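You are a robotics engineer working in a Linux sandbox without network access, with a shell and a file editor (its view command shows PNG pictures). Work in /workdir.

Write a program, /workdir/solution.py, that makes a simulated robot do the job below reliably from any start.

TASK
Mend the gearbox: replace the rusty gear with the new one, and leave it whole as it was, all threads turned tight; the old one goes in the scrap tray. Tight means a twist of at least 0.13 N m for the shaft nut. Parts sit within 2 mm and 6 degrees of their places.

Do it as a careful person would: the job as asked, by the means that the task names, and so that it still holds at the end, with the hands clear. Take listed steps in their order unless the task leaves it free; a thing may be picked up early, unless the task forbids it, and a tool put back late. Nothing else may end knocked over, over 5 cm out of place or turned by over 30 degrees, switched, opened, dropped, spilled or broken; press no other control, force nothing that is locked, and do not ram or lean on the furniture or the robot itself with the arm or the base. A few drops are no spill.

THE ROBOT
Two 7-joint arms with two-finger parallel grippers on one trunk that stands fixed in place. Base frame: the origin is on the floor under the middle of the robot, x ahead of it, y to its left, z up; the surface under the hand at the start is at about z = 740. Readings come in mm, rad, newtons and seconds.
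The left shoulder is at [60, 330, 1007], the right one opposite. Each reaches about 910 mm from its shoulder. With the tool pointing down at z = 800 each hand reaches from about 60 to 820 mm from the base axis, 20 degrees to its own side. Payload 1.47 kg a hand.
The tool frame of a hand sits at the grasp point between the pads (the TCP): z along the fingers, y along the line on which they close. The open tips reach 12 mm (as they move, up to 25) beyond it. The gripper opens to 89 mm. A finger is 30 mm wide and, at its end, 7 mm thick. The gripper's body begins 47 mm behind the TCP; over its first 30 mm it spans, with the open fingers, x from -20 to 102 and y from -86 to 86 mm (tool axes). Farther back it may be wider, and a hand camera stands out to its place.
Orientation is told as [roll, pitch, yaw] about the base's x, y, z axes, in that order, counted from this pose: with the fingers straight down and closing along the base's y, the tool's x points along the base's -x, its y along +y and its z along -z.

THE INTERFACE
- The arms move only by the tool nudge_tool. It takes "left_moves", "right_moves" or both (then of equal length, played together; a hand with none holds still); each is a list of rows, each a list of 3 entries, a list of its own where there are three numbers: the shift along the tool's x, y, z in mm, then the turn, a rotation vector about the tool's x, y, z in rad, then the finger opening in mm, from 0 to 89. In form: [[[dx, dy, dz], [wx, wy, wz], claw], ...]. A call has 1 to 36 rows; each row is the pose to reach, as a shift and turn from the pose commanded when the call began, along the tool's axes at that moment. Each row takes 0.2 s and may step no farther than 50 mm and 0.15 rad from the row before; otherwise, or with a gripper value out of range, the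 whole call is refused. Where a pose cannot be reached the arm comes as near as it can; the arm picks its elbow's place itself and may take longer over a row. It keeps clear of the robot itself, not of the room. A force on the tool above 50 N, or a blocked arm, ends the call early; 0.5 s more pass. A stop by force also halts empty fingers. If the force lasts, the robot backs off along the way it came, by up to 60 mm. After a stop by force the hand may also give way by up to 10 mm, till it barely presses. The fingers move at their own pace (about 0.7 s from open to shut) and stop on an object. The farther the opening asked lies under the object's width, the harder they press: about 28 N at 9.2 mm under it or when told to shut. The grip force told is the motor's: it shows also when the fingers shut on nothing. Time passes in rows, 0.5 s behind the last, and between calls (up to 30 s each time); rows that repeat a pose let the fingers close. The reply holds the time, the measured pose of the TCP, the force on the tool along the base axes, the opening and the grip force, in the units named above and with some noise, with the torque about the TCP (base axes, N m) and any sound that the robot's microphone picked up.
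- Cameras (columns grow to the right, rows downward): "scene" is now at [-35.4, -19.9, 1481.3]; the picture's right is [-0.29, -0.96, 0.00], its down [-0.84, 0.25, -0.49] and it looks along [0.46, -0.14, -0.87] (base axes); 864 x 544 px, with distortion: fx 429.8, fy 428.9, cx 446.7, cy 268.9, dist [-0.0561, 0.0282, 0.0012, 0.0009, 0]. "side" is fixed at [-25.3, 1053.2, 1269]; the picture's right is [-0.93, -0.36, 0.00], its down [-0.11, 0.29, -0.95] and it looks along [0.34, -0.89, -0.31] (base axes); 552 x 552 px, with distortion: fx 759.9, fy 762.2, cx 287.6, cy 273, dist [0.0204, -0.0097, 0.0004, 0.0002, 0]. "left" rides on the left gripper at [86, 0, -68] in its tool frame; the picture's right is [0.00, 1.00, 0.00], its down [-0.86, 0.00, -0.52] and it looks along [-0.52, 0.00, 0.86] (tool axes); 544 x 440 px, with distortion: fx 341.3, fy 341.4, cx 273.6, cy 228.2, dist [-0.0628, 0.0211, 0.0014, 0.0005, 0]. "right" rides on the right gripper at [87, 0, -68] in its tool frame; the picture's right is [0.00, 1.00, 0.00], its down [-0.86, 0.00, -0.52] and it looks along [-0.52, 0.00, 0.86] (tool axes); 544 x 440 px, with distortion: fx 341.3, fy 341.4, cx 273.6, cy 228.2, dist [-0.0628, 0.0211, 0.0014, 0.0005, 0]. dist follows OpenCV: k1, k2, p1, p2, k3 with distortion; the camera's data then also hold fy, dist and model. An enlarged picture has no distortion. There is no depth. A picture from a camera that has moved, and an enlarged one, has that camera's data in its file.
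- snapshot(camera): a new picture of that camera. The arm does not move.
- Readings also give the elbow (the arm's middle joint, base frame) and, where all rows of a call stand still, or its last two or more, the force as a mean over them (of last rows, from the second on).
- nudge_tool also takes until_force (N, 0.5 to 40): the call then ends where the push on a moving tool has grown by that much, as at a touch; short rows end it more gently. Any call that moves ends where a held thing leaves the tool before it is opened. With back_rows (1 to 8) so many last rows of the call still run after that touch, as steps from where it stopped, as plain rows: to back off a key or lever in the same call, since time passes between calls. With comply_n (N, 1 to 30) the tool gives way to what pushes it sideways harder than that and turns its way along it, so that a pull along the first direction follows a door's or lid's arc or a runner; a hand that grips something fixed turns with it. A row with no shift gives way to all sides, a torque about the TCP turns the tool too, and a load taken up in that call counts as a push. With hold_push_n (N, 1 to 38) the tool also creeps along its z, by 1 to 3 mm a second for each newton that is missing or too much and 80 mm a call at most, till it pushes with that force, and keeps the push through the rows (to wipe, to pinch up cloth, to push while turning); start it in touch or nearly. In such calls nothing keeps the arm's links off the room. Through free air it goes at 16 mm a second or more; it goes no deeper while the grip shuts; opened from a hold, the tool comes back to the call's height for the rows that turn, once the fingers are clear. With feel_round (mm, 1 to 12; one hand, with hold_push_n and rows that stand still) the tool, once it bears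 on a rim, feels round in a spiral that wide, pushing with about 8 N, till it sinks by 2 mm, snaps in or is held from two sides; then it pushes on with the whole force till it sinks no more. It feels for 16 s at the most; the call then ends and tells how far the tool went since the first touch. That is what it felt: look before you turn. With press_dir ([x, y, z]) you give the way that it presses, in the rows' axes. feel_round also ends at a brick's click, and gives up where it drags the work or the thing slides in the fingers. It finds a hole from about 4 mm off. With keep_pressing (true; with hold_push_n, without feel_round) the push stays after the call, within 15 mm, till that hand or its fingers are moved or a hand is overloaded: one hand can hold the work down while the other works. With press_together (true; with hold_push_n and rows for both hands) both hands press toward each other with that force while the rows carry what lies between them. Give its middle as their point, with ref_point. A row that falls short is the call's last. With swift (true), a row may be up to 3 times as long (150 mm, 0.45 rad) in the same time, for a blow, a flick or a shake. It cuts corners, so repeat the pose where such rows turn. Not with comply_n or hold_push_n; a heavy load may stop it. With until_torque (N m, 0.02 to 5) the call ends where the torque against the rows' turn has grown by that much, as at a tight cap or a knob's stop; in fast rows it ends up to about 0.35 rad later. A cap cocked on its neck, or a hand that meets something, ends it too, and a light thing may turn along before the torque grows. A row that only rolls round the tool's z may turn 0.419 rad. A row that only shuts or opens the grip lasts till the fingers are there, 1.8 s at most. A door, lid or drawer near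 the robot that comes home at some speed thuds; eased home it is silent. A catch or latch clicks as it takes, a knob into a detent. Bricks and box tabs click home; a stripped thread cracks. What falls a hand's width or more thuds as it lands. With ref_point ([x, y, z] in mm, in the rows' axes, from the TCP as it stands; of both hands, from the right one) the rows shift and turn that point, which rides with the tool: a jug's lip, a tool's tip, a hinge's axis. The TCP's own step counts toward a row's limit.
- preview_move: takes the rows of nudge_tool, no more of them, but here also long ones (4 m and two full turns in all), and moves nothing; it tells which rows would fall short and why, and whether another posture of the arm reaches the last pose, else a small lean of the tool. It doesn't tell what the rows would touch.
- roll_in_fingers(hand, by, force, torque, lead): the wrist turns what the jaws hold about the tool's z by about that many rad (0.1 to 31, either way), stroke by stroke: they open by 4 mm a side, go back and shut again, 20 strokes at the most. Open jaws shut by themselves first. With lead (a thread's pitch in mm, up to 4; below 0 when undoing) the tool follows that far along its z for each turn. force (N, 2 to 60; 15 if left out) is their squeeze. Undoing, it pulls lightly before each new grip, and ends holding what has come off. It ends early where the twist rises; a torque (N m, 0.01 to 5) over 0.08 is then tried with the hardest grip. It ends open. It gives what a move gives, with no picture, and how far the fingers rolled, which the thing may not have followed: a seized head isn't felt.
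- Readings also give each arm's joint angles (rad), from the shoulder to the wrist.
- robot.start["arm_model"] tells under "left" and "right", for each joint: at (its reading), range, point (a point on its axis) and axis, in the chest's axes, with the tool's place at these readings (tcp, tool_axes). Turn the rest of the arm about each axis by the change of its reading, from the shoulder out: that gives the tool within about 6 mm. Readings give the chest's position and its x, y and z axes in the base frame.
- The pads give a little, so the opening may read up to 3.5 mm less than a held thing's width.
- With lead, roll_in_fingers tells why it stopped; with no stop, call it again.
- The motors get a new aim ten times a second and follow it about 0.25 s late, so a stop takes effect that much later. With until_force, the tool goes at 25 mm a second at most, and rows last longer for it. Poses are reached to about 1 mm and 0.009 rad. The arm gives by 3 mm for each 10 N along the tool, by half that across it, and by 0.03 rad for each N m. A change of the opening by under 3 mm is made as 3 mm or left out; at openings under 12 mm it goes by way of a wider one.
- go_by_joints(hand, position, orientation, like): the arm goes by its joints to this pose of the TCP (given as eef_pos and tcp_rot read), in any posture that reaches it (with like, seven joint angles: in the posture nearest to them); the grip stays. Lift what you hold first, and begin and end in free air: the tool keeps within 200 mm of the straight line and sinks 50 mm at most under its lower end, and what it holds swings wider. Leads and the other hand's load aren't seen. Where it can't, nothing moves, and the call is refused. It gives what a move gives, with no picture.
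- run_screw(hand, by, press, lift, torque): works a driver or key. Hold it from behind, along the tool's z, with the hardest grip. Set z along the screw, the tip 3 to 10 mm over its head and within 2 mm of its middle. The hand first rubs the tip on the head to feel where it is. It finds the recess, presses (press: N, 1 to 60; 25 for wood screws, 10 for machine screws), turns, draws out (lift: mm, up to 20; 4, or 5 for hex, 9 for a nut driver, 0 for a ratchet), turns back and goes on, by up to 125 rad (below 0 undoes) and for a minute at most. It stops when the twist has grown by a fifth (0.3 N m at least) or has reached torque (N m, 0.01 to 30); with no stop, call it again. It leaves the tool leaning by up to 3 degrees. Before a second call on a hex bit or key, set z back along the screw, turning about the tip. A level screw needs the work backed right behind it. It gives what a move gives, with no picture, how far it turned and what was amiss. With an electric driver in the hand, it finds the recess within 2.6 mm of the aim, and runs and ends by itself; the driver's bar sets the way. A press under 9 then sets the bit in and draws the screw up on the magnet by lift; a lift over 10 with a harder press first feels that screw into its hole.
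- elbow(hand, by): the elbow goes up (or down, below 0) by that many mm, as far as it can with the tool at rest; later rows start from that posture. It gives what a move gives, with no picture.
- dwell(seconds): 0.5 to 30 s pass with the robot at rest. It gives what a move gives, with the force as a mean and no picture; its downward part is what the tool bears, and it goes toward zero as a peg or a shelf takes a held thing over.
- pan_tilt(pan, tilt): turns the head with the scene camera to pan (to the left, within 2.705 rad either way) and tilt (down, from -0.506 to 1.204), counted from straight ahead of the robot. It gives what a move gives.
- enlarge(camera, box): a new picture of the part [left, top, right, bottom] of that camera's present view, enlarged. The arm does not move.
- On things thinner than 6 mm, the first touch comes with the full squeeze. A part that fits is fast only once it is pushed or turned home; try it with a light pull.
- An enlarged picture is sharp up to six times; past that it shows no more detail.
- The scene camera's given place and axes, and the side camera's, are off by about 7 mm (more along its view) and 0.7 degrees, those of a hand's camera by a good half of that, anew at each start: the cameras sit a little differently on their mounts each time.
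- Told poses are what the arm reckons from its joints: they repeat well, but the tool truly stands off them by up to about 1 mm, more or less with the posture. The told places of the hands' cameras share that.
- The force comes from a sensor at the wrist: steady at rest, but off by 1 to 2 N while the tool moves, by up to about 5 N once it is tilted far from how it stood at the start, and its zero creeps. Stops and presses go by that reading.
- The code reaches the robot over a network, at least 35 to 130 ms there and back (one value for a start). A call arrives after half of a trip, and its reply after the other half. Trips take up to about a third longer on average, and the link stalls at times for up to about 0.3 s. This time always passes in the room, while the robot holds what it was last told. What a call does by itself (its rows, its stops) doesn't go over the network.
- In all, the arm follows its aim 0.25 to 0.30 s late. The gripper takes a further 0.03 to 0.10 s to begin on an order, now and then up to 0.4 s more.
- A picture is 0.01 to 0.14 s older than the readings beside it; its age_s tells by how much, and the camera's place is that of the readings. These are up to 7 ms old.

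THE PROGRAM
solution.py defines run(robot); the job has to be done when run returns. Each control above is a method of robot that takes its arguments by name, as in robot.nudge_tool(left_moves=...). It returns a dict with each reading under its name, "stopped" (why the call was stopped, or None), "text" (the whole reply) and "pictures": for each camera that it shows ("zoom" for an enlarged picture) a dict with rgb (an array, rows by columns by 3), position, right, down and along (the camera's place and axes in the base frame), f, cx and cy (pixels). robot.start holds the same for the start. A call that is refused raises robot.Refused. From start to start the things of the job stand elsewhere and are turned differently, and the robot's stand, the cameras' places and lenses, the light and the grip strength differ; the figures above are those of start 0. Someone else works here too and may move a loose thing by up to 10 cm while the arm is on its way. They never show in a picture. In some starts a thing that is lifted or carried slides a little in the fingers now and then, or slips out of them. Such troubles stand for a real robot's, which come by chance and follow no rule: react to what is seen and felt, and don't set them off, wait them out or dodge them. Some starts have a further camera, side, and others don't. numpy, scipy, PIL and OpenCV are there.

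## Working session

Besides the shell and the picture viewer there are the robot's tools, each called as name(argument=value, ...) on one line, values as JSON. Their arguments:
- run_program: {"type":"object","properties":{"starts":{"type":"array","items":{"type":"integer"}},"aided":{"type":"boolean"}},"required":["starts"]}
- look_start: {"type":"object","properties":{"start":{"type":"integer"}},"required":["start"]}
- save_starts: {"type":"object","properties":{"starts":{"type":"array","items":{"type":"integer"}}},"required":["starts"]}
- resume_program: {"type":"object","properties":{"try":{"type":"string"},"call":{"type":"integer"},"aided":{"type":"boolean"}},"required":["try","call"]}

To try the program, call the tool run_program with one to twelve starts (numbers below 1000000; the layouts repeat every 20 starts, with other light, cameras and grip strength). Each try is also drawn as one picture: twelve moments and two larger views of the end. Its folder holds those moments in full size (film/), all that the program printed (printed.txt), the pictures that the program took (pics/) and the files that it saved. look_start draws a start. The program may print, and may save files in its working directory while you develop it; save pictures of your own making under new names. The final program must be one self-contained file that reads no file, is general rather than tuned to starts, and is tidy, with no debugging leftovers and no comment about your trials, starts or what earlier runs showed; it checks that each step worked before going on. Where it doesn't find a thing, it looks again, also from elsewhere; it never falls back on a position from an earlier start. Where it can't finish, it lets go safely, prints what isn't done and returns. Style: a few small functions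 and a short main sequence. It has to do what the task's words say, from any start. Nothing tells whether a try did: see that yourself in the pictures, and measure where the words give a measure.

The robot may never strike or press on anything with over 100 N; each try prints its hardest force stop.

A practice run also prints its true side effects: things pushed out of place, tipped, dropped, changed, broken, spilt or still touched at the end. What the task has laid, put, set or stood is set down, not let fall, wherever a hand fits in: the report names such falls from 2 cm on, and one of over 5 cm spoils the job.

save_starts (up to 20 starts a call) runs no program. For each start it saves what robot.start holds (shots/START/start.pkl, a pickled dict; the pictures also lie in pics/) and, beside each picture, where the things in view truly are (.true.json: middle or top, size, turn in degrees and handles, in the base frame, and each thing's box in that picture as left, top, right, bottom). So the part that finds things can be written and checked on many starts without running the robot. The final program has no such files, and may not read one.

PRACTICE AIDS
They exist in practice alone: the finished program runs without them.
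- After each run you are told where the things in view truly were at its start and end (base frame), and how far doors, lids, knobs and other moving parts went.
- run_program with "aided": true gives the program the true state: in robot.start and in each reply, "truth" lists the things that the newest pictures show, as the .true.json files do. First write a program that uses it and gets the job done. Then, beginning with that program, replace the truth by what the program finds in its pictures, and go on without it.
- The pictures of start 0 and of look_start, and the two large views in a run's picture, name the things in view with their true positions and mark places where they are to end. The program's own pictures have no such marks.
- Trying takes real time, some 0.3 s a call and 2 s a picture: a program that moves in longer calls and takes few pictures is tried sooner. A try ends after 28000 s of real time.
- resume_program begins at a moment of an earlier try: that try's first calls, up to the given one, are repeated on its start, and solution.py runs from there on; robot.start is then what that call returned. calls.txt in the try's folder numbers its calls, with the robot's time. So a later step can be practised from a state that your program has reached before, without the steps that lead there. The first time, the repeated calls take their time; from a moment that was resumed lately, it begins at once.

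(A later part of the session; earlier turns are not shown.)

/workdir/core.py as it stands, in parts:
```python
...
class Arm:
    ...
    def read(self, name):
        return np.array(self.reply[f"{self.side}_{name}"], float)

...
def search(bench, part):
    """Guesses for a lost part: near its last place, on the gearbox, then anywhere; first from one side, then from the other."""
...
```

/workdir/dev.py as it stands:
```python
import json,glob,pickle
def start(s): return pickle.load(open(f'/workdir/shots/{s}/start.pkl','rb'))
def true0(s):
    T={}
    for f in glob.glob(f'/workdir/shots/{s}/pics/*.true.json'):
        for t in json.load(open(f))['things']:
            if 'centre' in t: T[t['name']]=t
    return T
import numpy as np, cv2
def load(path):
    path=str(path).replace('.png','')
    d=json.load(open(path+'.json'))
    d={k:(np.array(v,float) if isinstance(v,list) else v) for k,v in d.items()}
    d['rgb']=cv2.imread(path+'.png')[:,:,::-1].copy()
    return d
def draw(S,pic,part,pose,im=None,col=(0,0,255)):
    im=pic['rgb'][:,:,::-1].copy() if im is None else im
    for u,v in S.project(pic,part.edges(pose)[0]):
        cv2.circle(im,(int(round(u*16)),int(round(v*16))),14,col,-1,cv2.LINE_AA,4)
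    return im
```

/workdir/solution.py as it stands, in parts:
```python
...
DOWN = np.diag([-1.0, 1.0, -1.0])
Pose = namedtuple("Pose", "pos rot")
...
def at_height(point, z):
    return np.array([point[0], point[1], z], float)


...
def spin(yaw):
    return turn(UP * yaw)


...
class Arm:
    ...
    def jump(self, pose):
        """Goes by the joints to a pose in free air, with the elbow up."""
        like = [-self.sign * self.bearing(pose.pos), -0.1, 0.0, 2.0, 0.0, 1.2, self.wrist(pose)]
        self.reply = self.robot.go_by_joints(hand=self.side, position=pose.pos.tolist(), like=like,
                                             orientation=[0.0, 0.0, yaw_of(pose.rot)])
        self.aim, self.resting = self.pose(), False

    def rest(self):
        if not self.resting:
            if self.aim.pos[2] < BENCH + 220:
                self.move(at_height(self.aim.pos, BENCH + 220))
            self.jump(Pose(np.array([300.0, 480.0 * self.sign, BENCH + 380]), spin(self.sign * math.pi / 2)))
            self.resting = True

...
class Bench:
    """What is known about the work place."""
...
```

run_program(starts=[57,40,153,146,155,145,163,107,126,150,174,141], aided=true)

```text
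start 57: the program ran to its end; ended at 483 s after 272 calls; force stops 0; side effects: none; picture: runs/023_start57/film.png
truly, at the start (base frame, mm): new gear middle [411.0, 214.0, 766.0], turned -90.0 degrees; blue-ringed gear middle [465.0, -181.0, 799.0], turned -90.0 degrees; yellow-ringed gear middle [465.0, -181.0, 812.0], turned -90.0 degrees; red-ringed gear middle [465.0, -181.0, 825.0], turned -90.0 degrees; bridge plate middle [465.0, -160.0, 836.0], turned -90.0 degrees; shaft nut middle [465.0, -181.0, 848.0], turned -90.0 degrees; rusty gear middle [465.0, -181.0, 786.0], turned -90.0 degrees; scrap tray top [371.0, -376.0, 744.0], turned -108.0 degrees; spare gear board middle [371.0, 134.0, 752.0], turned -90.0 degrees; yellow wiping cloth middle [594.0, 141.0, 756.0], its own corners [[553.0, 178.0, 741.0], [639.0, 148.0, 741.0], [536.0, 86.0, 766.0], [487.0, 180.0, 742.0]], 32% lying open; gearbox case middle [465.0, -160.0, 796.0], turned -90.0 degrees; scrap tray middle [371.0, -376.0, 757.0], turned -108.0 degrees
truly, at the end (base frame, mm): new gear middle [465.0, -181.0, 786.0], turned -90.0 degrees; blue-ringed gear middle [465.0, -181.0, 799.0], turned -90.0 degrees; yellow-ringed gear middle [465.0, -181.0, 812.0], turned -91.0 degrees; red-ringed gear middle [465.0, -181.0, 825.0], turned -91.0 degrees; bridge plate middle [465.0, -160.0, 836.0], turned -91.0 degrees; shaft nut middle [465.0, -181.0, 848.0], turned 115.0 degrees; rusty gear middle [373.0, -376.0, 750.0], turned 43.0 degrees; scrap tray top [371.0, -376.0, 744.0], turned -108.0 degrees; scrap tray middle [371.0, -376.0, 757.0], turned -108.0 degrees
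Setback: the rusty gear has left the fingers
Setback: the yellow-ringed gear has left the fingers

start 40: the program ran to its end; ended at 419 s after 239 calls; force stops 0; side effects: none; picture: runs/023_start40/film.png
truly, at the start (base frame, mm): new gear middle [369.0, 278.0, 766.0], turned -90.0 degrees; blue-ringed gear middle [415.0, -131.0, 799.0], turned -90.0 degrees; yellow-ringed gear middle [415.0, -131.0, 812.0], turned -90.0 degrees; red-ringed gear middle [415.0, -131.0, 825.0], turned -90.0 degrees; bridge plate middle [415.0, -110.0, 836.0], turned -90.0 degrees; shaft nut middle [415.0, -131.0, 848.0], turned -90.0 degrees; rusty gear middle [415.0, -131.0, 786.0], turned -90.0 degrees; scrap tray top [299.0, -418.0, 744.0], turned -89.0 degrees; gearbox case middle [415.0, -110.0, 796.0], turned -90.0 degrees; spare gear board middle [329.0, 198.0, 752.0], turned -90.0 degrees; yellow wiping cloth middle [544.0, 191.0, 756.0], its own corners [[503.0, 228.0, 741.0], [589.0, 198.0, 741.0], [486.0, 136.0, 766.0], [437.0, 230.0, 742.0]], 32% lying open; scrap tray middle [299.0, -418.0, 757.0], turned -89.0 degrees; gearbox leaflet middle [712.0, -89.0, 873.0], turned -95.0 degrees
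truly, at the end (base frame, mm): new gear middle [415.0, -131.0, 786.0], turned -91.0 degrees; blue-ringed gear middle [415.0, -131.0, 799.0], turned -91.0 degrees; yellow-ringed gear middle [415.0, -131.0, 812.0], turned -91.0 degrees; red-ringed gear middle [415.0, -131.0, 825.0], turned -91.0 degrees; bridge plate middle [415.0, -110.0, 836.0], turned -91.0 degrees; shaft nut middle [415.0, -131.0, 848.0], turned 123.0 degrees; rusty gear middle [298.0, -417.0, 750.0], turned -134.0 degrees; scrap tray top [299.0, -418.0, 744.0], turned -89.0 degrees; scrap tray middle [299.0, -418.0, 757.0], turned -89.0 degrees; white wiping cloth middle [528.0, 421.0, 763.0], its own corners [[542.0, 331.0, 741.0], [554.0, 415.0, 741.0], [535.0, 505.0, 741.0], [524.0, 348.0, 749.0]], 18% lying open

start 153: the program ran to its end; ended at 409 s after 238 calls; force stops 0; side effects: none; picture: runs/023_start153/film.png
truly, at the start (base frame, mm): new gear middle [365.0, 345.0, 766.0], turned -86.0 degrees; blue-ringed gear middle [415.0, -31.0, 799.0], turned -90.0 degrees; yellow-ringed gear middle [415.0, -31.0, 812.0], turned -90.0 degrees; red-ringed gear middle [415.0, -31.0, 825.0], turned -90.0 degrees; bridge plate middle [415.0, -10.0, 836.0], turned -90.0 degrees; shaft nut middle [415.0, -31.0, 848.0], turned -90.0 degrees; rusty gear middle [415.0, -31.0, 786.0], turned -90.0 degrees; scrap tray top [329.0, -249.0, 744.0], turned -115.0 degrees; spare gear board middle [331.0, 263.0, 752.0], turned -86.0 degrees; gearbox case middle [415.0, -10.0, 796.0], turned -90.0 degrees; yellow wiping cloth middle [544.0, 291.0, 756.0], its own corners [[503.0, 328.0, 741.0], [589.0, 298.0, 741.0], [486.0, 236.0, 766.0], [437.0, 330.0, 742.0]], 32%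 lying open; gearbox leaflet middle [690.0, 9.0, 873.0], turned -88.0 degrees; scrap tray middle [329.0, -249.0, 757.0], turned -115.0 degrees; red wiping cloth middle [724.0, 292.0, 761.0], its own corners [[807.0, 362.0, 741.0], [706.0, 321.0, 741.0], [646.0, 265.0, 741.0], [770.0, 302.0, 744.0]], 19% lying open
truly, at the end (base frame, mm): new gear middle [415.0, -31.0, 786.0], turned -90.0 degrees; blue-ringed gear middle [415.0, -31.0, 799.0], turned -90.0 degrees; yellow-ringed gear middle [415.0, -31.0, 812.0], turned -90.0 degrees; red-ringed gear middle [415.0, -31.0, 825.0], turned -90.0 degrees; bridge plate middle [415.0, -10.0, 836.0], turned -91.0 degrees; shaft nut middle [415.0, -31.0, 848.0], turned 107.0 degrees; rusty gear middle [329.0, -249.0, 750.0], turned -70.0 degrees; scrap tray top [329.0, -249.0, 744.0], turned -115.0 degrees; white wiping cloth middle [528.0, 521.0, 763.0], its own corners [[542.0, 431.0, 741.0], [553.0, 515.0, 741.0], [535.0, 605.0, 741.0], [524.0, 448.0, 749.0]], 18% lying open; spare gear board middle [331.0, 263.0, 752.0], turned -86.0 degrees; scrap tray middle [329.0, -249.0, 757.0], turned -115.0 degrees

start 146: the program ran to its end; ended at 422 s after 236 calls; force stops 0; side effects: none; picture: runs/023_start146/film.png
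truly, at the start (base frame, mm): new gear middle [420.0, 384.0, 766.0], turned -89.0 degrees; blue-ringed gear middle [465.0, 19.0, 799.0], turned -90.0 degrees; yellow-ringed gear middle [465.0, 19.0, 812.0], turned -90.0 degrees; red-ringed gear middle [465.0, 19.0, 825.0], turned -90.0 degrees; bridge plate middle [465.0, 40.0, 836.0], turned -90.0 degrees; shaft nut middle [465.0, 19.0, 848.0], turned -90.0 degrees; rusty gear middle [465.0, 19.0, 786.0], turned -90.0 degrees; scrap tray top [364.0, -238.0, 744.0], turned -111.0 degrees; scrap tray middle [364.0, -238.0, 757.0], turned -111.0 degrees; gearbox case middle [465.0, 40.0, 796.0], turned -90.0 degrees; spare gear board middle [381.0, 304.0, 752.0], turned -89.0 degrees
truly, at the end (base frame, mm): new gear middle [465.0, 19.0, 786.0], turned -90.0 degrees; blue-ringed gear middle [465.0, 20.0, 799.0], turned -90.0 degrees; yellow-ringed gear middle [465.0, 19.0, 812.0], turned -90.0 degrees; red-ringed gear middle [465.0, 20.0, 825.0], turned -90.0 degrees; bridge plate middle [466.0, 41.0, 836.0], turned -90.0 degrees; shaft nut middle [465.0, 19.0, 848.0], turned 119.0 degrees; rusty gear middle [365.0, -238.0, 750.0], turned -66.0 degrees; scrap tray top [364.0, -238.0, 744.0], turned -111.0 degrees; spare gear board middle [381.0, 304.0, 752.0], turned -89.0 degrees; scrap tray middle [364.0, -238.0, 757.0], turned -111.0 degrees

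start 155: the program ran to its end; ended at 840 s after 427 calls; force stops 0; side effects: none; picture: runs/023_start155/film.png
truly, at the start (base frame, mm): new gear middle [360.0, 127.0, 766.0], turned -89.0 degrees; blue-ringed gear middle [415.0, -231.0, 799.0], turned -90.0 degrees; yellow-ringed gear middle [415.0, -231.0, 812.0], turned -90.0 degrees; red-ringed gear middle [415.0, -231.0, 825.0], turned -90.0 degrees; bridge plate middle [415.0, -210.0, 836.0], turned -90.0 degrees; shaft nut middle [415.0, -231.0, 848.0], turned -90.0 degrees; rusty gear middle [415.0, -231.0, 786.0], turned -90.0 degrees; scrap tray top [349.0, -509.0, 744.0], turned -76.0 degrees; spare gear board middle [320.0, 47.0, 752.0], turned -89.0 degrees; gearbox case middle [415.0, -210.0, 796.0], turned -90.0 degrees; scrap tray middle [349.0, -509.0, 757.0], turned -76.0 degrees; yellow wiping cloth middle [544.0, 91.0, 756.0], its own corners [[504.0, 128.0, 741.0], [590.0, 98.0, 741.0], [486.0, 36.0, 766.0], [437.0, 130.0, 742.0]], 32% lying open; gearbox leaflet middle [709.0, -181.0, 873.0], turned -90.0 degrees; cloth tote middle [650.0, -585.0, 786.0], turned -90.0 degrees
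truly, at the end (base frame, mm): new gear middle [415.0, -231.0, 787.0], turned -76.0 degrees; blue-ringed gear middle [415.0, -231.0, 800.0], turned -90.0 degrees; yellow-ringed gear middle [250.0, -402.0, 746.0], turned -105.0 degrees; red-ringed gear middle [283.0, -27.0, 758.0], turned -90.0 degrees; bridge plate middle [356.0, -19.0, 756.0], turned -90.0 degrees; shaft nut middle [299.0, -132.0, 747.0], turned 60.0 degrees; rusty gear middle [349.0, -507.0, 750.0], turned -120.0 degrees; scrap tray top [349.0, -509.0, 744.0], turned -76.0 degrees; scrap tray middle [349.0, -509.0, 757.0], turned -76.0 degrees
Setback: the new gear does not sit in its place
Setback: the fingers did not close on the yellow-ringed gear
Setback: the yellow-ringed gear was not found
Setback: the yellow-ringed gear was not found
Setback: the yellow-ringed gear was not found
Setback: the yellow-ringed gear was not found
Setback: the yellow-ringed gear was not found
Setback: the yellow-ringed gear was not found
Setback: the yellow-ringed gear was not found
Giving up: too many setbacks. Not done: fit the yellow-ringed gear, fit the red-ringed gear, fit the bridge plate, tighten the nut, take the hands away.

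start 145: the program ran to its end; ended at 473 s after 268 calls; force stops 0; side effects: none; picture: runs/023_start145/film.png
truly, at the start (base frame, mm): new gear middle [395.0, 451.0, 766.0], turned -90.0 degrees; blue-ringed gear middle [465.0, 69.0, 799.0], turned -90.0 degrees; yellow-ringed gear middle [465.0, 69.0, 812.0], turned -90.0 degrees; red-ringed gear middle [465.0, 69.0, 825.0], turned -90.0 degrees; bridge plate middle [465.0, 90.0, 836.0], turned -90.0 degrees; shaft nut middle [465.0, 69.0, 848.0], turned -90.0 degrees; rusty gear middle [465.0, 69.0, 786.0], turned -90.0 degrees; scrap tray top [373.0, -217.0, 744.0], turned -72.0 degrees; gearbox case middle [465.0, 90.0, 796.0], turned -90.0 degrees; spare gear board middle [355.0, 372.0, 752.0], turned -90.0 degrees; yellow wiping cloth middle [594.0, 391.0, 756.0], its own corners [[554.0, 428.0, 741.0], [640.0, 398.0, 741.0], [536.0, 336.0, 766.0], [487.0, 430.0, 742.0]], 32% lying open; scrap tray middle [373.0, -217.0, 757.0], turned -72.0 degrees; gearbox leaflet middle [752.0, 108.0, 873.0], turned -86.0 degrees
truly, at the end (base frame, mm): new gear middle [465.0, 69.0, 786.0], turned -90.0 degrees; blue-ringed gear middle [465.0, 69.0, 799.0], turned -90.0 degrees; yellow-ringed gear middle [465.0, 69.0, 812.0], turned -90.0 degrees; red-ringed gear middle [465.0, 69.0, 825.0], turned -90.0 degrees; bridge plate middle [465.0, 91.0, 836.0], turned -91.0 degrees; shaft nut middle [465.0, 69.0, 848.0], turned -176.0 degrees; rusty gear middle [375.0, -217.0, 750.0], turned -25.0 degrees; scrap tray top [373.0, -217.0, 744.0], turned -72.0 degrees; spare gear board middle [355.0, 372.0, 752.0], turned -90.0 degrees
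Setback: the shaft nut has left the fingers
Setback: the new gear has left the fingers

start 163: the program ran to its end; ended at 532 s after 324 calls; force stops 0; side effects: none; picture: runs/023_start163/film.png
truly, at the start (base frame, mm): new gear middle [524.0, 304.0, 766.0], turned -93.0 degrees; blue-ringed gear middle [565.0, -81.0, 799.0], turned -90.0 degrees; yellow-ringed gear middle [565.0, -81.0, 812.0], turned -90.0 degrees; red-ringed gear middle [565.0, -81.0, 825.0], turned -90.0 degrees; bridge plate middle [565.0, -60.0, 836.0], turned -90.0 degrees; shaft nut middle [565.0, -81.0, 848.0], turned -90.0 degrees; rusty gear middle [565.0, -81.0, 786.0], turned -90.0 degrees; scrap tray top [491.0, -305.0, 744.0], turned -64.0 degrees; spare gear board middle [479.0, 227.0, 752.0], turned -93.0 degrees; scrap tray middle [491.0, -305.0, 757.0], turned -64.0 degrees; gearbox case middle [565.0, -60.0, 796.0], turned -90.0 degrees
truly, at the end (base frame, mm): new gear middle [565.0, -81.0, 786.0], turned -91.0 degrees; blue-ringed gear middle [565.0, -81.0, 799.0], turned -90.0 degrees; yellow-ringed gear middle [565.0, -81.0, 812.0], turned -90.0 degrees; red-ringed gear middle [565.0, -81.0, 825.0], turned -91.0 degrees; bridge plate middle [565.0, -60.0, 836.0], turned -91.0 degrees; shaft nut middle [565.0, -81.0, 848.0], turned 122.0 degrees; rusty gear middle [491.0, -305.0, 750.0], turned -109.0 degrees; scrap tray top [491.0, -305.0, 744.0], turned -64.0 degrees
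Setback: the yellow-ringed gear has left the fingers
Setback: the new gear has left the fingers
Setback: the fingers did not get round the blue-ringed gear
Setback: the red-ringed gear has left the fingers

start 107: the program ran to its end; ended at 452 s after 272 calls; force stops 0; side effects: none; picture: runs/023_start107/film.png
truly, at the start (base frame, mm): new gear middle [599.0, 329.0, 766.0], turned -90.0 degrees; blue-ringed gear middle [665.0, -81.0, 799.0], turned -90.0 degrees; yellow-ringed gear middle [665.0, -81.0, 812.0], turned -90.0 degrees; red-ringed gear middle [665.0, -81.0, 825.0], turned -90.0 degrees; bridge plate middle [665.0, -60.0, 836.0], turned -90.0 degrees; shaft nut middle [665.0, -81.0, 848.0], turned -90.0 degrees; rusty gear middle [665.0, -81.0, 786.0], turned -90.0 degrees; scrap tray top [555.0, -332.0, 744.0], turned -74.0 degrees; scrap tray middle [555.0, -332.0, 757.0], turned -74.0 degrees; spare gear board middle [559.0, 249.0, 752.0], turned -90.0 degrees
truly, at the end (base frame, mm): new gear middle [665.0, -81.0, 786.0], turned -90.0 degrees; blue-ringed gear middle [665.0, -81.0, 799.0], turned -91.0 degrees; yellow-ringed gear middle [665.0, -81.0, 812.0], turned -91.0 degrees; red-ringed gear middle [665.0, -81.0, 825.0], turned -91.0 degrees; bridge plate middle [665.0, -60.0, 836.0], turned -91.0 degrees; shaft nut middle [665.0, -81.0, 848.0], turned 117.0 degrees; rusty gear middle [556.0, -332.0, 750.0], turned -119.0 degrees; scrap tray top [555.0, -332.0, 744.0], turned -74.0 degrees

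start 126: the program ran to its end; ended at 412 s after 238 calls; force stops 0; side effects: none; picture: runs/023_start126/film.png
truly, at the start (base frame, mm): new gear middle [420.0, 384.0, 766.0], turned -89.0 degrees; blue-ringed gear middle [465.0, 19.0, 799.0], turned -90.0 degrees; yellow-ringed gear middle [465.0, 19.0, 812.0], turned -90.0 degrees; red-ringed gear middle [465.0, 19.0, 825.0], turned -90.0 degrees; bridge plate middle [465.0, 40.0, 836.0], turned -90.0 degrees; shaft nut middle [465.0, 19.0, 848.0], turned -90.0 degrees; rusty gear middle [465.0, 19.0, 786.0], turned -90.0 degrees; scrap tray top [364.0, -239.0, 744.0], turned -111.0 degrees; gearbox case middle [465.0, 40.0, 796.0], turned -90.0 degrees; scrap tray middle [364.0, -239.0, 757.0], turned -111.0 degrees; spare gear board middle [381.0, 304.0, 752.0], turned -89.0 degrees
truly, at the end (base frame, mm): new gear middle [465.0, 19.0, 786.0], turned -90.0 degrees; blue-ringed gear middle [465.0, 19.0, 799.0], turned -90.0 degrees; yellow-ringed gear middle [465.0, 19.0, 812.0], turned -90.0 degrees; red-ringed gear middle [465.0, 19.0, 825.0], turned -90.0 degrees; bridge plate middle [466.0, 40.0, 836.0], turned -90.0 degrees; shaft nut middle [465.0, 19.0, 848.0], turned 118.0 degrees; rusty gear middle [364.0, -241.0, 750.0], turned -66.0 degrees; scrap tray top [364.0, -239.0, 744.0], turned -111.0 degrees; spare gear board middle [381.0, 304.0, 752.0], turned -89.0 degrees; scrap tray middle [364.0, -239.0, 757.0], turned -111.0 degrees

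start 150: the program ran to its end; ended at 429 s after 238 calls; force stops 0; side effects: none; picture: runs/023_start150/film.png
truly, at the start (base frame, mm): new gear middle [365.0, 276.0, 766.0], turned -89.0 degrees; blue-ringed gear middle [415.0, -131.0, 799.0], turned -90.0 degrees; yellow-ringed gear middle [415.0, -131.0, 812.0], turned -90.0 degrees; red-ringed gear middle [415.0, -131.0, 825.0], turned -90.0 degrees; bridge plate middle [415.0, -110.0, 836.0], turned -90.0 degrees; shaft nut middle [415.0, -131.0, 848.0], turned -90.0 degrees; rusty gear middle [415.0, -131.0, 786.0], turned -90.0 degrees; scrap tray top [311.0, -380.0, 744.0], turned -92.0 degrees; scrap tray middle [311.0, -380.0, 757.0], turned -92.0 degrees; gearbox case middle [415.0, -110.0, 796.0], turned -90.0 degrees; spare gear board middle [326.0, 195.0, 752.0], turned -89.0 degrees
truly, at the end (base frame, mm): new gear middle [415.0, -131.0, 786.0], turned -91.0 degrees; blue-ringed gear middle [415.0, -131.0, 799.0], turned -90.0 degrees; yellow-ringed gear middle [415.0, -131.0, 812.0], turned -90.0 degrees; red-ringed gear middle [415.0, -131.0, 825.0], turned -90.0 degrees; bridge plate middle [416.0, -110.0, 836.0], turned -90.0 degrees; shaft nut middle [415.0, -131.0, 848.0], turned 125.0 degrees; rusty gear middle [311.0, -379.0, 750.0], turned -137.0 degrees; scrap tray top [311.0, -380.0, 744.0], turned -92.0 degrees; scrap tray middle [311.0, -380.0, 757.0], turned -92.0 degrees; white wiping cloth middle [528.0, 421.0, 763.0], its own corners [[542.0, 331.0, 741.0], [554.0, 415.0, 741.0], [535.0, 505.0, 741.0], [524.0, 348.0, 749.0]], 18% lying open

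start 174: the program ran to its end; ended at 409 s after 236 calls; force stops 0; side effects: none; picture: runs/023_start174/film.png
truly, at the start (base frame, mm): new gear middle [413.0, 543.0, 766.0], turned -86.0 degrees; blue-ringed gear middle [465.0, 119.0, 799.0], turned -90.0 degrees; yellow-ringed gear middle [465.0, 119.0, 812.0], turned -90.0 degrees; red-ringed gear middle [465.0, 119.0, 825.0], turned -90.0 degrees; bridge plate middle [465.0, 140.0, 836.0], turned -90.0 degrees; shaft nut middle [465.0, 119.0, 848.0], turned -90.0 degrees; rusty gear middle [465.0, 119.0, 786.0], turned -90.0 degrees; scrap tray top [378.0, -176.0, 744.0], turned -85.0 degrees; spare gear board middle [379.0, 460.0, 752.0], turned -86.0 degrees; yellow wiping cloth middle [594.0, 441.0, 756.0], its own corners [[554.0, 478.0, 741.0], [640.0, 448.0, 741.0], [536.0, 386.0, 766.0], [487.0, 480.0, 742.0]], 32% lying open; gearbox case middle [465.0, 140.0, 796.0], turned -90.0 degrees; scrap tray middle [378.0, -176.0, 757.0], turned -85.0 degrees; gearbox leaflet middle [737.0, 164.0, 873.0], turned -89.0 degrees
truly, at the end (base frame, mm): new gear middle [465.0, 119.0, 786.0], turned -90.0 degrees; blue-ringed gear middle [465.0, 119.0, 799.0], turned -90.0 degrees; yellow-ringed gear middle [465.0, 119.0, 812.0], turned -90.0 degrees; red-ringed gear middle [465.0, 119.0, 825.0], turned -90.0 degrees; bridge plate middle [465.0, 140.0, 836.0], turned -90.0 degrees; shaft nut middle [465.0, 119.0, 848.0], turned 129.0 degrees; rusty gear middle [381.0, -178.0, 750.0], turned -40.0 degrees; scrap tray top [378.0, -176.0, 744.0], turned -85.0 degrees; spare gear board middle [379.0, 460.0, 752.0], turned -86.0 degrees

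start 141: the program ran to its end; ended at 485 s after 298 calls; force stops 0; side effects: none; picture: runs/023_start141/film.png
truly, at the start (base frame, mm): new gear middle [560.0, 341.0, 766.0], turned -94.0 degrees; blue-ringed gear middle [615.0, -31.0, 799.0], turned -90.0 degrees; yellow-ringed gear middle [615.0, -31.0, 812.0], turned -90.0 degrees; red-ringed gear middle [615.0, -31.0, 825.0], turned -90.0 degrees; bridge plate middle [615.0, -10.0, 836.0], turned -90.0 degrees; shaft nut middle [615.0, -31.0, 848.0], turned -90.0 degrees; rusty gear middle [615.0, -31.0, 786.0], turned -90.0 degrees; scrap tray top [540.0, -293.0, 744.0], turned -67.0 degrees; scrap tray middle [540.0, -293.0, 757.0], turned -67.0 degrees; gearbox case middle [615.0, -10.0, 796.0], turned -90.0 degrees; spare gear board middle [514.0, 265.0, 752.0], turned -94.0 degrees
truly, at the end (base frame, mm): new gear middle [615.0, -31.0, 786.0], turned -90.0 degrees; blue-ringed gear middle [615.0, -31.0, 799.0], turned -90.0 degrees; yellow-ringed gear middle [615.0, -30.0, 812.0], turned -90.0 degrees; red-ringed gear middle [615.0, -31.0, 825.0], turned -90.0 degrees; bridge plate middle [615.0, -10.0, 836.0], turned -90.0 degrees; shaft nut middle [615.0, -31.0, 848.0], turned 123.0 degrees; rusty gear middle [539.0, -292.0, 750.0], turned -112.0 degrees; scrap tray top [540.0, -293.0, 744.0], turned -67.0 degrees
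Setback: the blue-ringed gear has left the fingers
Setback: the new gear has left the fingers
```

```bash
cd /workdir; cat sl; grep -n "STEP\|spot \|MISHAP\|seated" runs/023_start155/log.txt 2>/dev/null | cut -c1-200 | head -60; ls runs/023_start155
```

```text
#!/bin/bash
# short log: sl RUN [sed range]
/workdir/lg $1 | sed -n "${2:-1,\$}p" | grep -v "dwell\|enlarge\|snapshot" | awk '!/nudge/ || /force/ || /reach/' | sed 's/  */ /g; s/ T\[[^]]*\]//; s/-ringed gear//; s/array//' | cut -c1-${3:-150}
1:STEP find the things
16:STEP measure the gearbox
44:STEP undo the nut
81:STEP lay the shaft nut aside
83:spot shaft nut [ 299.164 -133.926  740.134]
89:STEP lay the bridge plate aside
100:spot bridge plate [355.164 -17.926 752.134]
106:STEP lay the red-ringed gear aside
118:spot red-ringed gear [283.164 -25.926 752.134]
124:STEP lay the yellow-ringed gear aside
136:spot yellow-ringed gear [ 343.164 -373.926  740.134]
142:STEP lay the blue-ringed gear aside
154:spot blue-ringed gear [ 287.164 -197.926  740.134]
160:STEP put the rusty gear in the scrap tray
188:STEP fit the new gear
217:seated new gear [-0.096 -0.389 -0.475] 0.0 8.6
218:MISHAP the new gear does not sit in its place
252:seated new gear [-0.265 -0.365 -0.267] 0.0 -2.7
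253:STEP fit the blue-ringed gear
277:seated blue-ringed gear [-0.495  0.253  0.864] 0.0 0.2
278:STEP fit the yellow-ringed gear
289:MISHAP the fingers did not close on the yellow-ringed gear
344:MISHAP the yellow-ringed gear was not found
399:MISHAP the yellow-ringed gear was not found
458:MISHAP the yellow-ringed gear was not found
523:MISHAP the yellow-ringed gear was not found
584:MISHAP the yellow-ringed gear was not found
643:MISHAP the yellow-ringed gear was not found
698:MISHAP the yellow-ringed gear was not found
calls.txt
film
film.png
log.txt
pics
printed.txt
solution.py
```

```bash
cd /workdir; ./sl 023_start155 188,345 170
```

```text
STEP fit the new gear
look new gear [359.724 127.775 766.769] -89.5 0.0 1.0 [-0.07 -0.06]
 #124 nudge r 4 {'force': 6.0} t230.8 p[360.3,127.7,788.1] r[-0.002,0.0,-1.569] F[0.2,-0.2,0.0] o55.2 j7 -0.283 
 TRUE new gear [415.0, -232.0, 874.0] -90.0 1
hold new gear [ -0.925 -0.076 -14.509] [-1.08 0.57 0.623] [ 0.7 -0.2 -0.1] 0.75
 TRUE new gear [415.0, -232.0, 842.0] -90.0 1
 #130 nudge r 19 {'force': 5.0} t240.9 p[414.8,-231.0,845.1] r[0.002,-0.002,-1.581] F[0.1,1.1,-1.1] o42.9 j7 -1.354 row 10 force
 TRUE new gear [415.0, -231.0, 823.0] -90.0 1
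gap [-0.31 0.851 37.457]
 #131 nudge r 12 {'force': 5.0} t242.4 p[415.2,-231.1,839.0] r[-0.002,0.004,-1.578] F[0.4,3.1,-1.6] o42.9 j7 -1.361 row 4 force
 TRUE new gear [415.0, -231.0, 817.0] -90.0 1
gap [ 0.09 0.751 31.357]
 TRUE new gear [415.0, -231.0, 787.0] -82.0 1
gap2 [-0.91 0.951 -1.143]
look new gear [ 414.728 -230.829 786.159] -81.6 0.0 0.84 [-0.07 -0.07]
seated new gear [-0.096 -0.389 -0.475] 0.0 8.6
MISHAP the new gear does not sit in its place
look new gear [ 414.651 -230.962 786.346] -81.6 0.0 0.85 [-0.07 -0.07]
plan 1.3 back 1.3 yaw -82 tilt 0 dip 0 [ 0. -0. -22.787]
 #143 nudge r 4 {'force': 6.0} t276.3 p[414.1,-231.2,808.3] r[-0.007,-0.002,-1.424] F[0.1,-0.1,-0.3] o54.0 j7 -1.459 
 TRUE new gear [414.0, -231.0, 872.0] -82.0 0
 TRUE new gear [414.0, -231.0, 873.0] -90.0 0
hold new gear [ -1.21 -0.062 -15.057] [-0.836 -0.143 0.895] [ 0.1 -0.2 -0. ] 0.75
 TRUE new gear [414.0, -232.0, 841.0] -90.0 0
 #150 nudge r 19 {'force': 5.0} t287.8 p[414.9,-231.3,825.0] r[-0.002,-0.002,-1.573] F[0.2,1.0,-1.1] o42.9 j7 -1.337 row 15 force
 TRUE new gear [415.0, -231.0, 803.0] -90.0 0
gap [-0.215 0.835 16.809]
 #151 nudge r 7 {'force': 5.0} t289.4 p[415.1,-231.5,819.5] r[0.0,0.004,-1.571] F[1.1,3.2,-2.1] o42.9 j7 -1.34 row 5 force
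 TRUE new gear [415.0, -231.0, 797.0] -90.0 1
gap [-0.015 0.635 11.309]
 TRUE new gear [415.0, -231.0, 787.0] -76.0 1
gap2 [-0.515 2.935 -1.591]
look new gear [ 414.753 -230.66 786.367] -92.8 0.0 0.86 [-0.07 -0.07]
seated new gear [-0.265 -0.365 -0.267] 0.0 -2.7
STEP fit the blue
look blue [ 286.653 -197.594 747.177] -90.1 0.0 0.99 [-0.09 -0.11]
plan 0.3 back 0.3 yaw -90 tilt 0 dip 0 [ 0. 0. -17.915]
 #161 nudge r 4 {'force': 6.0} t319.9 p[285.3,-197.3,764.5] r[-0.005,-0.002,-1.569] F[0.2,-0.3,-0.3] o59.1 j7 -1.25 
 TRUE blue [414.0, -231.0, 876.0] -90.0 0
hold blue [ 0.607 -0.121 -11.835] [ 0.233 -1.43 -0.517] [ 0.3 0.1 -0. ] 0.82
 TRUE blue [415.0, -231.0, 842.0] -90.0 0
 #167 nudge r 15 {'force': 5.0} t330.9 p[415.7,-230.1,817.9] r[-0.005,-0.002,-1.569] F[0.4,-0.2,-0.2] o48.0 j7 -1.323 row 15 force
 TRUE blue [415.0, -231.0, 800.0] -90.0 0
gap [ 0.584 0.219 -0.068]
look blue [ 415.372 -230.431 800.498] -89.9 0.0 0.91 [-0.09 -0.11]
seated blue [-0.495 0.253 0.864] 0.0 0.2
STEP fit the yellow
look yellow [ 343.765 -374.047 747.009] -90.2 0.0 0.99 [-0.08 -0.09]
plan 0.3 back 0.3 yaw -90 tilt 0 dip 0 [ 0. 0. -17.142]
 TRUE yellow [278.0, -394.0, 747.0] -103.0 1
 #176 nudge r 4 {'force': 6.0} t341.7 p[343.6,-374.7,763.8] r[0.002,0.0,-1.58] F[0.4,-0.2,-0.3] o66.3 j7 -1.73 
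 TRUE yellow [250.0, -402.0, 746.0] -105.0 0
MISHAP the fingers did not close on the yellow
look yellow [ 354.525 -389.39 750.102] -87.7 0.0 0.01 [-0.31 0.09]
guess yellow 4 []
guess yellow 4 []
guess yellow 75 []
 #189 go_by r 0 t359.0 p[299.6,-480.4,1119.7] r[0.006,0.005,-1.571] F[0.2,-0.2,-0.6] o88.5 j7 -2.122 
strays [[359.0, 136.0, 755.0], [460.0, -241.0, 755.0]]
guess yellow 4 []
guess yellow 75 []
guess yellow 81 []
guess yellow 4 []
guess yellow 75 []
guess yellow 81 []
guess yellow 4 []
guess yellow 4 []
guess yellow 75 []
 #203 go_by r 0 t388.4 p[299.8,-480.1,1120.3] r[0.005,0.0,-1.571] F[0.3,-0.2,-0.4] o88.5 j7 -2.119 
strays [[359.0, 136.0, 755.0], [460.0, -242.0, 755.0]]
guess yellow 4 []
guess yellow 75 []
guess yellow 81 []
guess yellow 4 []
guess yellow 75 []
guess yellow 81 []
MISHAP the yellow was not found
```

```bash
cd /workdir && cat dbg.py | head -60; cat src/*.py > solution.py; cat >> solution.py <<'E'

def LOG(*a): pass
def run(robot):
    bench = Bench(robot)
    for arm in bench.arms: arm.rest()
    arm = bench.arms[1]
    for bearing in (0.0, -0.5, 0.6):
      for yaw in (-90, 90, 180, -30, 30):
        u = np.array([math.cos(bearing), math.sin(bearing), 0])
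        rot = spin(math.radians(yaw) + bearing)
        out = []
        for z in (765, 840, 980):
            base = at_height(arm.shoulder, z)
            arm.jump(Pose(at_height(base + 300 * u, 1000), rot))
            axes = arm.aim.rot @ DOWN
            rs = list(range(300, 90, -10))
            moves = [[(axes.T @ (base + r * u - arm.aim.pos)).tolist(), [0, 0, 0], 70] for r in rs]
            r = robot.preview_move(right_moves=moves)
            print(bearing, yaw, z, r["text"][:330].replace("\n", " "), file=open("out.txt", "a"))
E
```

```text
# ================= debugging only
np.set_printoptions(precision=3, suppress=True, linewidth=200)
_LOG = open("log.txt", "w")
def LOG(*a):
    print(*a, file=_LOG, flush=True)
def TRUTH(r, name):
    for t in r.get("truth") or []:
        if t["name"] == name and "centre" in t: return t["centre"], t["yaw"], t["tilt"]
class Spy:
    def __init__(self, robot):
        self._r = robot; self.n = 0; self.start = robot.start; self.Refused = robot.Refused; self.seen = {}
    def __getattr__(self, name):
        f = getattr(self._r, name)
        def call(**kw):
            r = f(**kw); self.n += 1
            side = "left" if "left_moves" in kw else "right" if "right_moves" in kw else kw.get("hand")
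            if side:
                LOG("  #%d" % self.n, name[:5], side[0], len(kw.get(side + "_moves", [])), {k: v for k, v in kw.items() if k[:5] in ("until", "hold_", "feel_")} or "", "t%.1f" % r["time"],
                    *[f"{k}{r[side + '_' + n]}".replace(" ", "") for k, n in zip("p r F T o".split(), ["eef_pos", "tcp_rot", "wrist_force", "ft_torque", "opening"])], "j7", r[side + "_joint angles"][6], (r["stopped"] or "")[:90],
                    *[l for l in r["text"].split("\n") if not l.startswith(("time", "left_", "right_", "chest", "head pan", "stopped")) and "joints allow" not in l])
                for n in ("shaft nut", "bridge plate", "red-ringed gear", "yellow-ringed gear", "blue-ringed gear", "rusty gear", "new gear", "scrap tray", "spare gear board"):
                    t = TRUTH(r, n)
                    if t and t != self.seen.get(n):
                        o = self.seen.get(n)
                        if o is None or np.abs(np.array(t[0]) - o[0]).max() > 1 or abs(t[1] - o[1]) > 1 or abs(t[2] - o[2]) > 1:
                            self.seen[n] = t; LOG("      TRUE", n, *t)
            else:
                LOG("  #%d" % self.n, name, kw.get("camera", ""))
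            return r
        return call
```

run_program(starts=[7], aided=true)

```text
start 7: the program ran to its end; ended at 93 s after 92 calls; force stops 0; side effects: none; picture: runs/024_start7/film.png
truly, at the start (base frame, mm): new gear middle [599.0, 329.0, 766.0], turned -90.0 degrees; blue-ringed gear middle [665.0, -81.0, 799.0], turned -90.0 degrees; yellow-ringed gear middle [665.0, -81.0, 812.0], turned -90.0 degrees; red-ringed gear middle [665.0, -81.0, 825.0], turned -90.0 degrees; bridge plate middle [665.0, -60.0, 836.0], turned -90.0 degrees; shaft nut middle [665.0, -81.0, 848.0], turned -90.0 degrees; rusty gear middle [665.0, -81.0, 786.0], turned -90.0 degrees; scrap tray top [555.0, -332.0, 744.0], turned -74.0 degrees; scrap tray middle [555.0, -332.0, 757.0], turned -74.0 degrees; spare gear board middle [559.0, 249.0, 752.0], turned -90.0 degrees
truly, at the end (base frame, mm): new gear middle [599.0, 329.0, 766.0], turned -90.0 degrees; blue-ringed gear middle [665.0, -81.0, 799.0], turned -90.0 degrees; yellow-ringed gear middle [665.0, -81.0, 812.0], turned -90.0 degrees; red-ringed gear middle [665.0, -81.0, 825.0], turned -90.0 degrees; bridge plate middle [665.0, -60.0, 836.0], turned -90.0 degrees; shaft nut middle [665.0, -81.0, 848.0], turned -90.0 degrees; rusty gear middle [665.0, -81.0, 786.0], turned -90.0 degrees; scrap tray top [555.0, -332.0, 744.0], turned -74.0 degrees; scrap tray middle [555.0, -332.0, 757.0], turned -74.0 degrees; gearbox case middle [665.0, -60.0, 796.0], turned -90.0 degrees
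```

```bash
cd /workdir && ./mk; head -3 runs/024_start7/out.txt; cut -c1-130 runs/024_start7/out.txt
```

```text
0.0 -90 765 right hand would fall short: row 14, 15, 16, 17, 18, 19, 20, 21 (row 14: joint 4 at its end (1 is at the shoulder); short by 10.0 mm and 0.0 rad; no clear posture reaches the last pose from here)
0.0 -90 840 right hand would fall short: row 17, 18, 19, 20, 21 (row 17: the arm would meet the robot's body; short by 11.0 mm and 0.0 rad; no clear posture reaches the last pose from here)
0.0 -90 980 right hand would fall short: row 17, 18, 19, 20, 21 (row 17: the arm would meet the robot's body; short by 5.0 mm and 0.0 rad; no clear posture reaches the last pose from here)
0.0 -90 765 right hand would fall short: row 14, 15, 16, 17, 18, 19, 20, 21 (row 14: joint 4 at its end (1 is at the shoulder); sh
0.0 -90 840 right hand would fall short: row 17, 18, 19, 20, 21 (row 17: the arm would meet the robot's body; short by 11.0 mm and
0.0 -90 980 right hand would fall short: row 17, 18, 19, 20, 21 (row 17: the arm would meet the robot's body; short by 5.0 mm and 
0.0 90 765 right hand would fall short: row 14, 15, 16, 17, 18, 19, 20, 21 (row 14: joint 4 at its end (1 is at the shoulder); sho
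0.0 90 840 right hand would fall short: row 17, 18, 19, 20, 21 (row 17: the arm would meet the robot's body; short by 10.0 mm and 
0.0 90 980 right hand would fall short: row 17, 18, 19, 20, 21 (row 17: the arm would meet the robot's body; short by 4.0 mm and 0
0.0 180 765 right hand would fall short: row 14, 15, 16, 17, 18, 19, 20, 21 (row 14: joint 4 at its end (1 is at the shoulder); sh
0.0 180 840 right hand would fall short: row 18, 19, 20, 21 (row 18: joint 2, 4 at its end (1 is at the shoulder); short by 10.0 m
0.0 180 980 every row is in reach
0.0 -30 765 right hand would fall short: row 14, 15, 16, 17, 18, 19, 20, 21 (row 14: joint 4 at its end (1 is at the shoulder); sh
0.0 -30 840 right hand would fall short: row 16, 17, 18, 19, 20, 21 (row 16: the arm would meet the robot's body; short by 5.0 mm 
0.0 -30 980 right hand would fall short: row 19, 20, 21 (row 19: the arm would meet the robot's body; short by 9.0 mm and 0.0 rad;
0.0 30 765 right hand would fall short: row 11, 12, 13, 14, 15, 16, 17, 18, 19, 20, 21 (row 11: the arm would meet the robot's bod
0.0 30 840 right hand would fall short: row 14, 15, 16, 17, 18, 19, 20, 21 (row 14: the arm would meet the robot's body; short by 
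0.0 30 980 right hand would fall short: row 18, 19, 20, 21 (row 18: the arm would meet the robot's body; short by 9.0 mm and 0.0 r
-0.5 -90 765 right hand would fall short: row 14, 15, 16, 17, 18, 19, 20, 21 (row 14: joint 4 at its end (1 is at the shoulder); s
-0.5 -90 840 right hand would fall short: row 17, 18, 19, 20, 21 (row 17: the arm would meet the robot's body; short by 11.0 mm an
-0.5 -90 980 right hand would fall short: row 17, 18, 19, 20, 21 (row 17: the arm would meet the robot's body; short by 5.0 mm and
-0.5 90 765 right hand would fall short: row 14, 15, 16, 17, 18, 19, 20, 21 (row 14: joint 4 at its end (1 is at the shoulder); sh
-0.5 90 840 right hand would fall short: row 17, 18, 19, 20, 21 (row 17: the arm would meet the robot's body; short by 10.0 mm and
-0.5 90 980 right hand would fall short: row 17, 18, 19, 20, 21 (row 17: the arm would meet the robot's body; short by 4.0 mm and 
-0.5 180 765 right hand would fall short: row 14, 15, 16, 17, 18, 19, 20, 21 (row 14: joint 4 at its end (1 is at the shoulder); s
-0.5 180 840 right hand would fall short: row 18, 19, 20, 21 (row 18: joint 2, 4 at its end (1 is at the shoulder); short by 10.0 
-0.5 180 980 every row is in reach
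-0.5 -30 765 right hand would fall short: row 14, 15, 16, 17, 18, 19, 20, 21 (row 14: joint 4 at its end (1 is at the shoulder); s
-0.5 -30 840 right hand would fall short: row 16, 17, 18, 19, 20, 21 (row 16: the arm would meet the robot's body; short by 5.0 mm
-0.5 -30 980 right hand would fall short: row 19, 20, 21 (row 19: the arm would meet the robot's body; short by 9.0 mm and 0.0 rad
-0.5 30 765 right hand would fall short: row 11, 12, 13, 14, 15, 16, 17, 18, 19, 20, 21 (row 11: the arm would meet the robot's bo
-0.5 30 840 right hand would fall short: row 14, 15, 16, 17, 18, 19, 20, 21 (row 14: the arm would meet the robot's body; short by
-0.5 30 980 right hand would fall short: row 18, 19, 20, 21 (row 18: the arm would meet the robot's body; short by 9.0 mm and 0.0 
0.6 -90 765 right hand would fall short: row 14, 15, 16, 17, 18, 19, 20, 21 (row 14: joint 4 at its end (1 is at the shoulder); sh
0.6 -90 840 right hand would fall short: row 17, 18, 19, 20, 21 (row 17: the arm would meet the robot's body; short by 10.0 mm and
0.6 -90 980 right hand would fall short: row 17, 18, 19, 20, 21 (row 17: the arm would meet the robot's body; short by 4.0 mm and 
0.6 90 765 right hand would fall short: row 14, 15, 16, 17, 18, 19, 20, 21 (row 14: joint 4 at its end (1 is at the shoulder); sho
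0.6 90 840 right hand would fall short: row 17, 18, 19, 20, 21 (row 17: the arm would meet the robot's body; short by 10.0 mm and 
0.6 90 980 right hand would fall short: row 17, 18, 19, 20, 21 (row 17: the arm would meet the robot's body; short by 4.0 mm and 0
0.6 180 765 right hand would fall short: row 14, 15, 16, 17, 18, 19, 20, 21 (row 14: joint 4 at its end (1 is at the shoulder); sh
0.6 180 840 right hand would fall short: row 18, 19, 20, 21 (row 18: joint 2, 4 at its end (1 is at the shoulder); short by 9.0 mm
0.6 180 980 every row is in reach
0.6 -30 765 right hand would fall short: row 14, 15, 16, 17, 18, 19, 20, 21 (row 14: joint 4 at its end (1 is at the shoulder); sh
0.6 -30 840 right hand would fall short: row 16, 17, 18, 19, 20, 21 (row 16: the arm would meet the robot's body; short by 5.0 mm 
0.6 -30 980 right hand would fall short: row 19, 20, 21 (row 19: the arm would meet the robot's body; short by 9.0 mm and 0.0 rad;
0.6 30 765 right hand would fall short: row 11, 12, 13, 14, 15, 16, 17, 18, 19, 20, 21 (row 11: the arm would meet the robot's bod
0.6 30 840 right hand would fall short: row 14, 15, 16, 17, 18, 19, 20, 21 (row 14: the arm would meet the robot's body; short by 
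0.6 30 980 right hand would fall short: row 18, 19, 20, 21 (row 18: the arm would meet the robot's body; short by 9.0 mm and 0.0 r
```

```bash
cd /workdir && cat > t24.py <<'E'
import glob,re,sys
import numpy as np
tot={}
for f in sorted(sum([glob.glob(f'runs/{p}_start*/log.txt') for p in sys.argv[1:]],[])):
    L=open(f).read().split('\n'); seq=[]; name=None
    def flush():
        if seq:
            tot.setdefault(name,[0,0]); tot[name][0]+=1
            if len(seq)>1: tot[name][1]+=1; print(f[5:-8],name[:6],hold,' | '.join(seq))
    F=''
    for l in L:
        if l.startswith('hold'):
            flush(); seq=[]; name=l[5:l.index('[')].strip(); hold=np.array(re.findall(r'\[([^\]]*)\]',l)[1].split(),float).round(1).tolist()
        if 'nudge' in l: F=re.search(r'F\[[^\]]*\]',l).group(0)
        if l.startswith('gap'): seq.append(str(np.array(re.search(r'\[([^\]]*)\]',l).group(1).split(),float).round(1).tolist()).replace(' ','')+F)
    flush()
print(tot)
E
python3 t24.py 018 023; python3 - <<'E'
from dev import *
m=start(0)['arm_model']['right']; 
import pprint; print(str(m)[-700:])
E
```

```text
018_start41 bridge [-1.2, 0.3, 0.9] [0.6,0.8,11.3]F[0.4,0.9,-1.1] | [0.2,0.6,1.6]F[1.3,3.3,0.4]
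018_start42 blue-r [-0.1, 0.1, -0.1] [0.3,-0.0,36.3]F[-1.4,0.4,-0.2] | [-0.4,-0.0,-0.5]F[-1.2,-0.2,2.3]
018_start47 new ge [-0.6, 0.7, 0.4] [0.1,0.9,20.5]F[0.8,3.4,-1.7] | [-0.4,0.9,14.9]F[1.6,4.1,-1.8] | [-0.1,1.8,-1.5]F[-1.3,-0.8,8.5]
018_start54 red-ri [-0.9, -0.0, -0.2] [0.3,-0.3,10.6]F[-1.7,-0.4,-1.4] | [0.0,-0.1,10.6]F[-0.6,-0.6,-1.6] | [-0.3,-0.4,-0.3]F[0.3,-1.1,-1.8]
018_start56 red-ri [0.3, -0.1, -0.5] [0.6,-0.7,10.9]F[-0.4,0.3,-1.9] | [0.4,-0.3,0.3]F[-0.2,-0.2,-2.1]
018_start56 shaft  [1.8, -0.0, -1.5] [-0.5,0.3,3.8]F[0.2,-0.3,0.3] | [1.0,0.3,-0.3]F[0.6,0.1,0.2]
023_start107 blue-r [-0.2, -0.3, -0.2] [0.1,-0.1,36.3]F[-1.0,0.1,-1.4] | [-0.0,-0.1,0.1]F[-0.9,0.5,0.4]
023_start107 yellow [-0.2, -0.7, -0.0] [0.6,0.6,22.7]F[-1.7,0.1,-1.6] | [0.3,0.1,0.3]F[-1.3,0.4,-0.1]
023_start126 yellow [0.3, 0.3, -0.4] [0.4,-0.3,23.0]F[0.0,-0.1,-2.2] | [0.2,-0.3,0.0]F[-0.8,0.8,1.5]
023_start145 bridge [-1.0, -0.8, 0.8] [-0.4,-0.2,11.5]F[-1.0,-2.6,1.0] | [0.6,-0.3,0.9]F[0.4,-3.6,-0.2]
023_start150 new ge [-1.4, -0.8, 0.4] [-0.0,1.0,49.7]F[0.1,0.6,-1.0] | [0.1,0.1,49.9]F[0.0,0.2,-0.8] | [-0.2,1.9,-0.5]F[0.8,0.8,-1.0]
023_start155 new ge [-1.1, 0.6, 0.6] [-0.3,0.9,37.5]F[0.1,1.1,-1.1] | [0.1,0.8,31.4]F[0.4,3.1,-1.6] | [-0.9,1.0,-1.1]F[12.6,3.6,1.0]
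023_start155 new ge [-0.8, -0.1, 0.9] [-0.2,0.8,16.8]F[0.2,1.0,-1.1] | [-0.0,0.6,11.3]F[1.1,3.2,-2.1] | [-0.5,2.9,-1.6]F[8.2,-6.0,3.8]
023_start163 new ge [-1.3, -0.3, -0.8] [-0.0,1.0,11.0]F[0.3,0.9,-1.8] | [-0.2,1.1,6.8]F[0.7,2.8,-1.4] | [-0.1,2.6,-0.6]F[0.4,-0.7,5.9]
023_start40 new ge [-1.4, -0.2, 0.8] [0.3,0.1,50.9]F[-0.1,1.2,0.0] | [0.0,1.0,34.2]F[0.2,3.1,0.0] | [-0.4,1.5,0.5]F[0.5,0.2,0.5]
023_start57 new ge [-1.0, 0.5, 0.5] [-0.0,0.8,50.0]F[-0.5,0.7,-1.5] | [0.1,0.7,48.5]F[0.0,2.6,-1.9] | [-0.4,1.5,-1.1]F[-1.6,-5.7,7.5]
{'new gear': [23, 7], 'blue-ringed gear': [22, 2], 'yellow-ringed gear': [21, 2], 'red-ringed gear': [21, 2], 'bridge plate': [21, 2], 'shaft nut': [21, 1]}
3316], 'range': [[-3.05433, 3.05433], [-2.02458, 2.05949], [-3.05433, 3.05433], [-0.05236, 3.15905], [-3.05433, 3.05433], [-1.65806, 3.10669], [-3.05433, 3.05433]], 'point': [[60.0, -330.0, 0.0], [60.0, -330.0, 0.0], [-8.6, -537.8, 194.8], [31.2, -522.3, 225.4], [308.8, -331.9, 325.6], [308.8, -331.9, 325.6], [366.4, -282.4, 228.6]], 'axis': [[0.0, 0.0, 1.0], [-0.9496, 0.3133, 0.0], [-0.234, -0.7093, 0.665], [-0.6086, 0.6403, 0.4687], [0.7551, 0.6489, 0.0939], [-0.6517, 0.7584, -0.0005], [0.0004, -0.0003, -1.0]], 'slides': [False, False, False, False, False, False, False], 'tcp': [366.5, -282.5, 78.8], 'tool_axes': [[-1.0, -0.0015, -0.0004], [-0.0015, 1.0, -0.0003], [0.0004, -0.0003, -1.0]]}
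```

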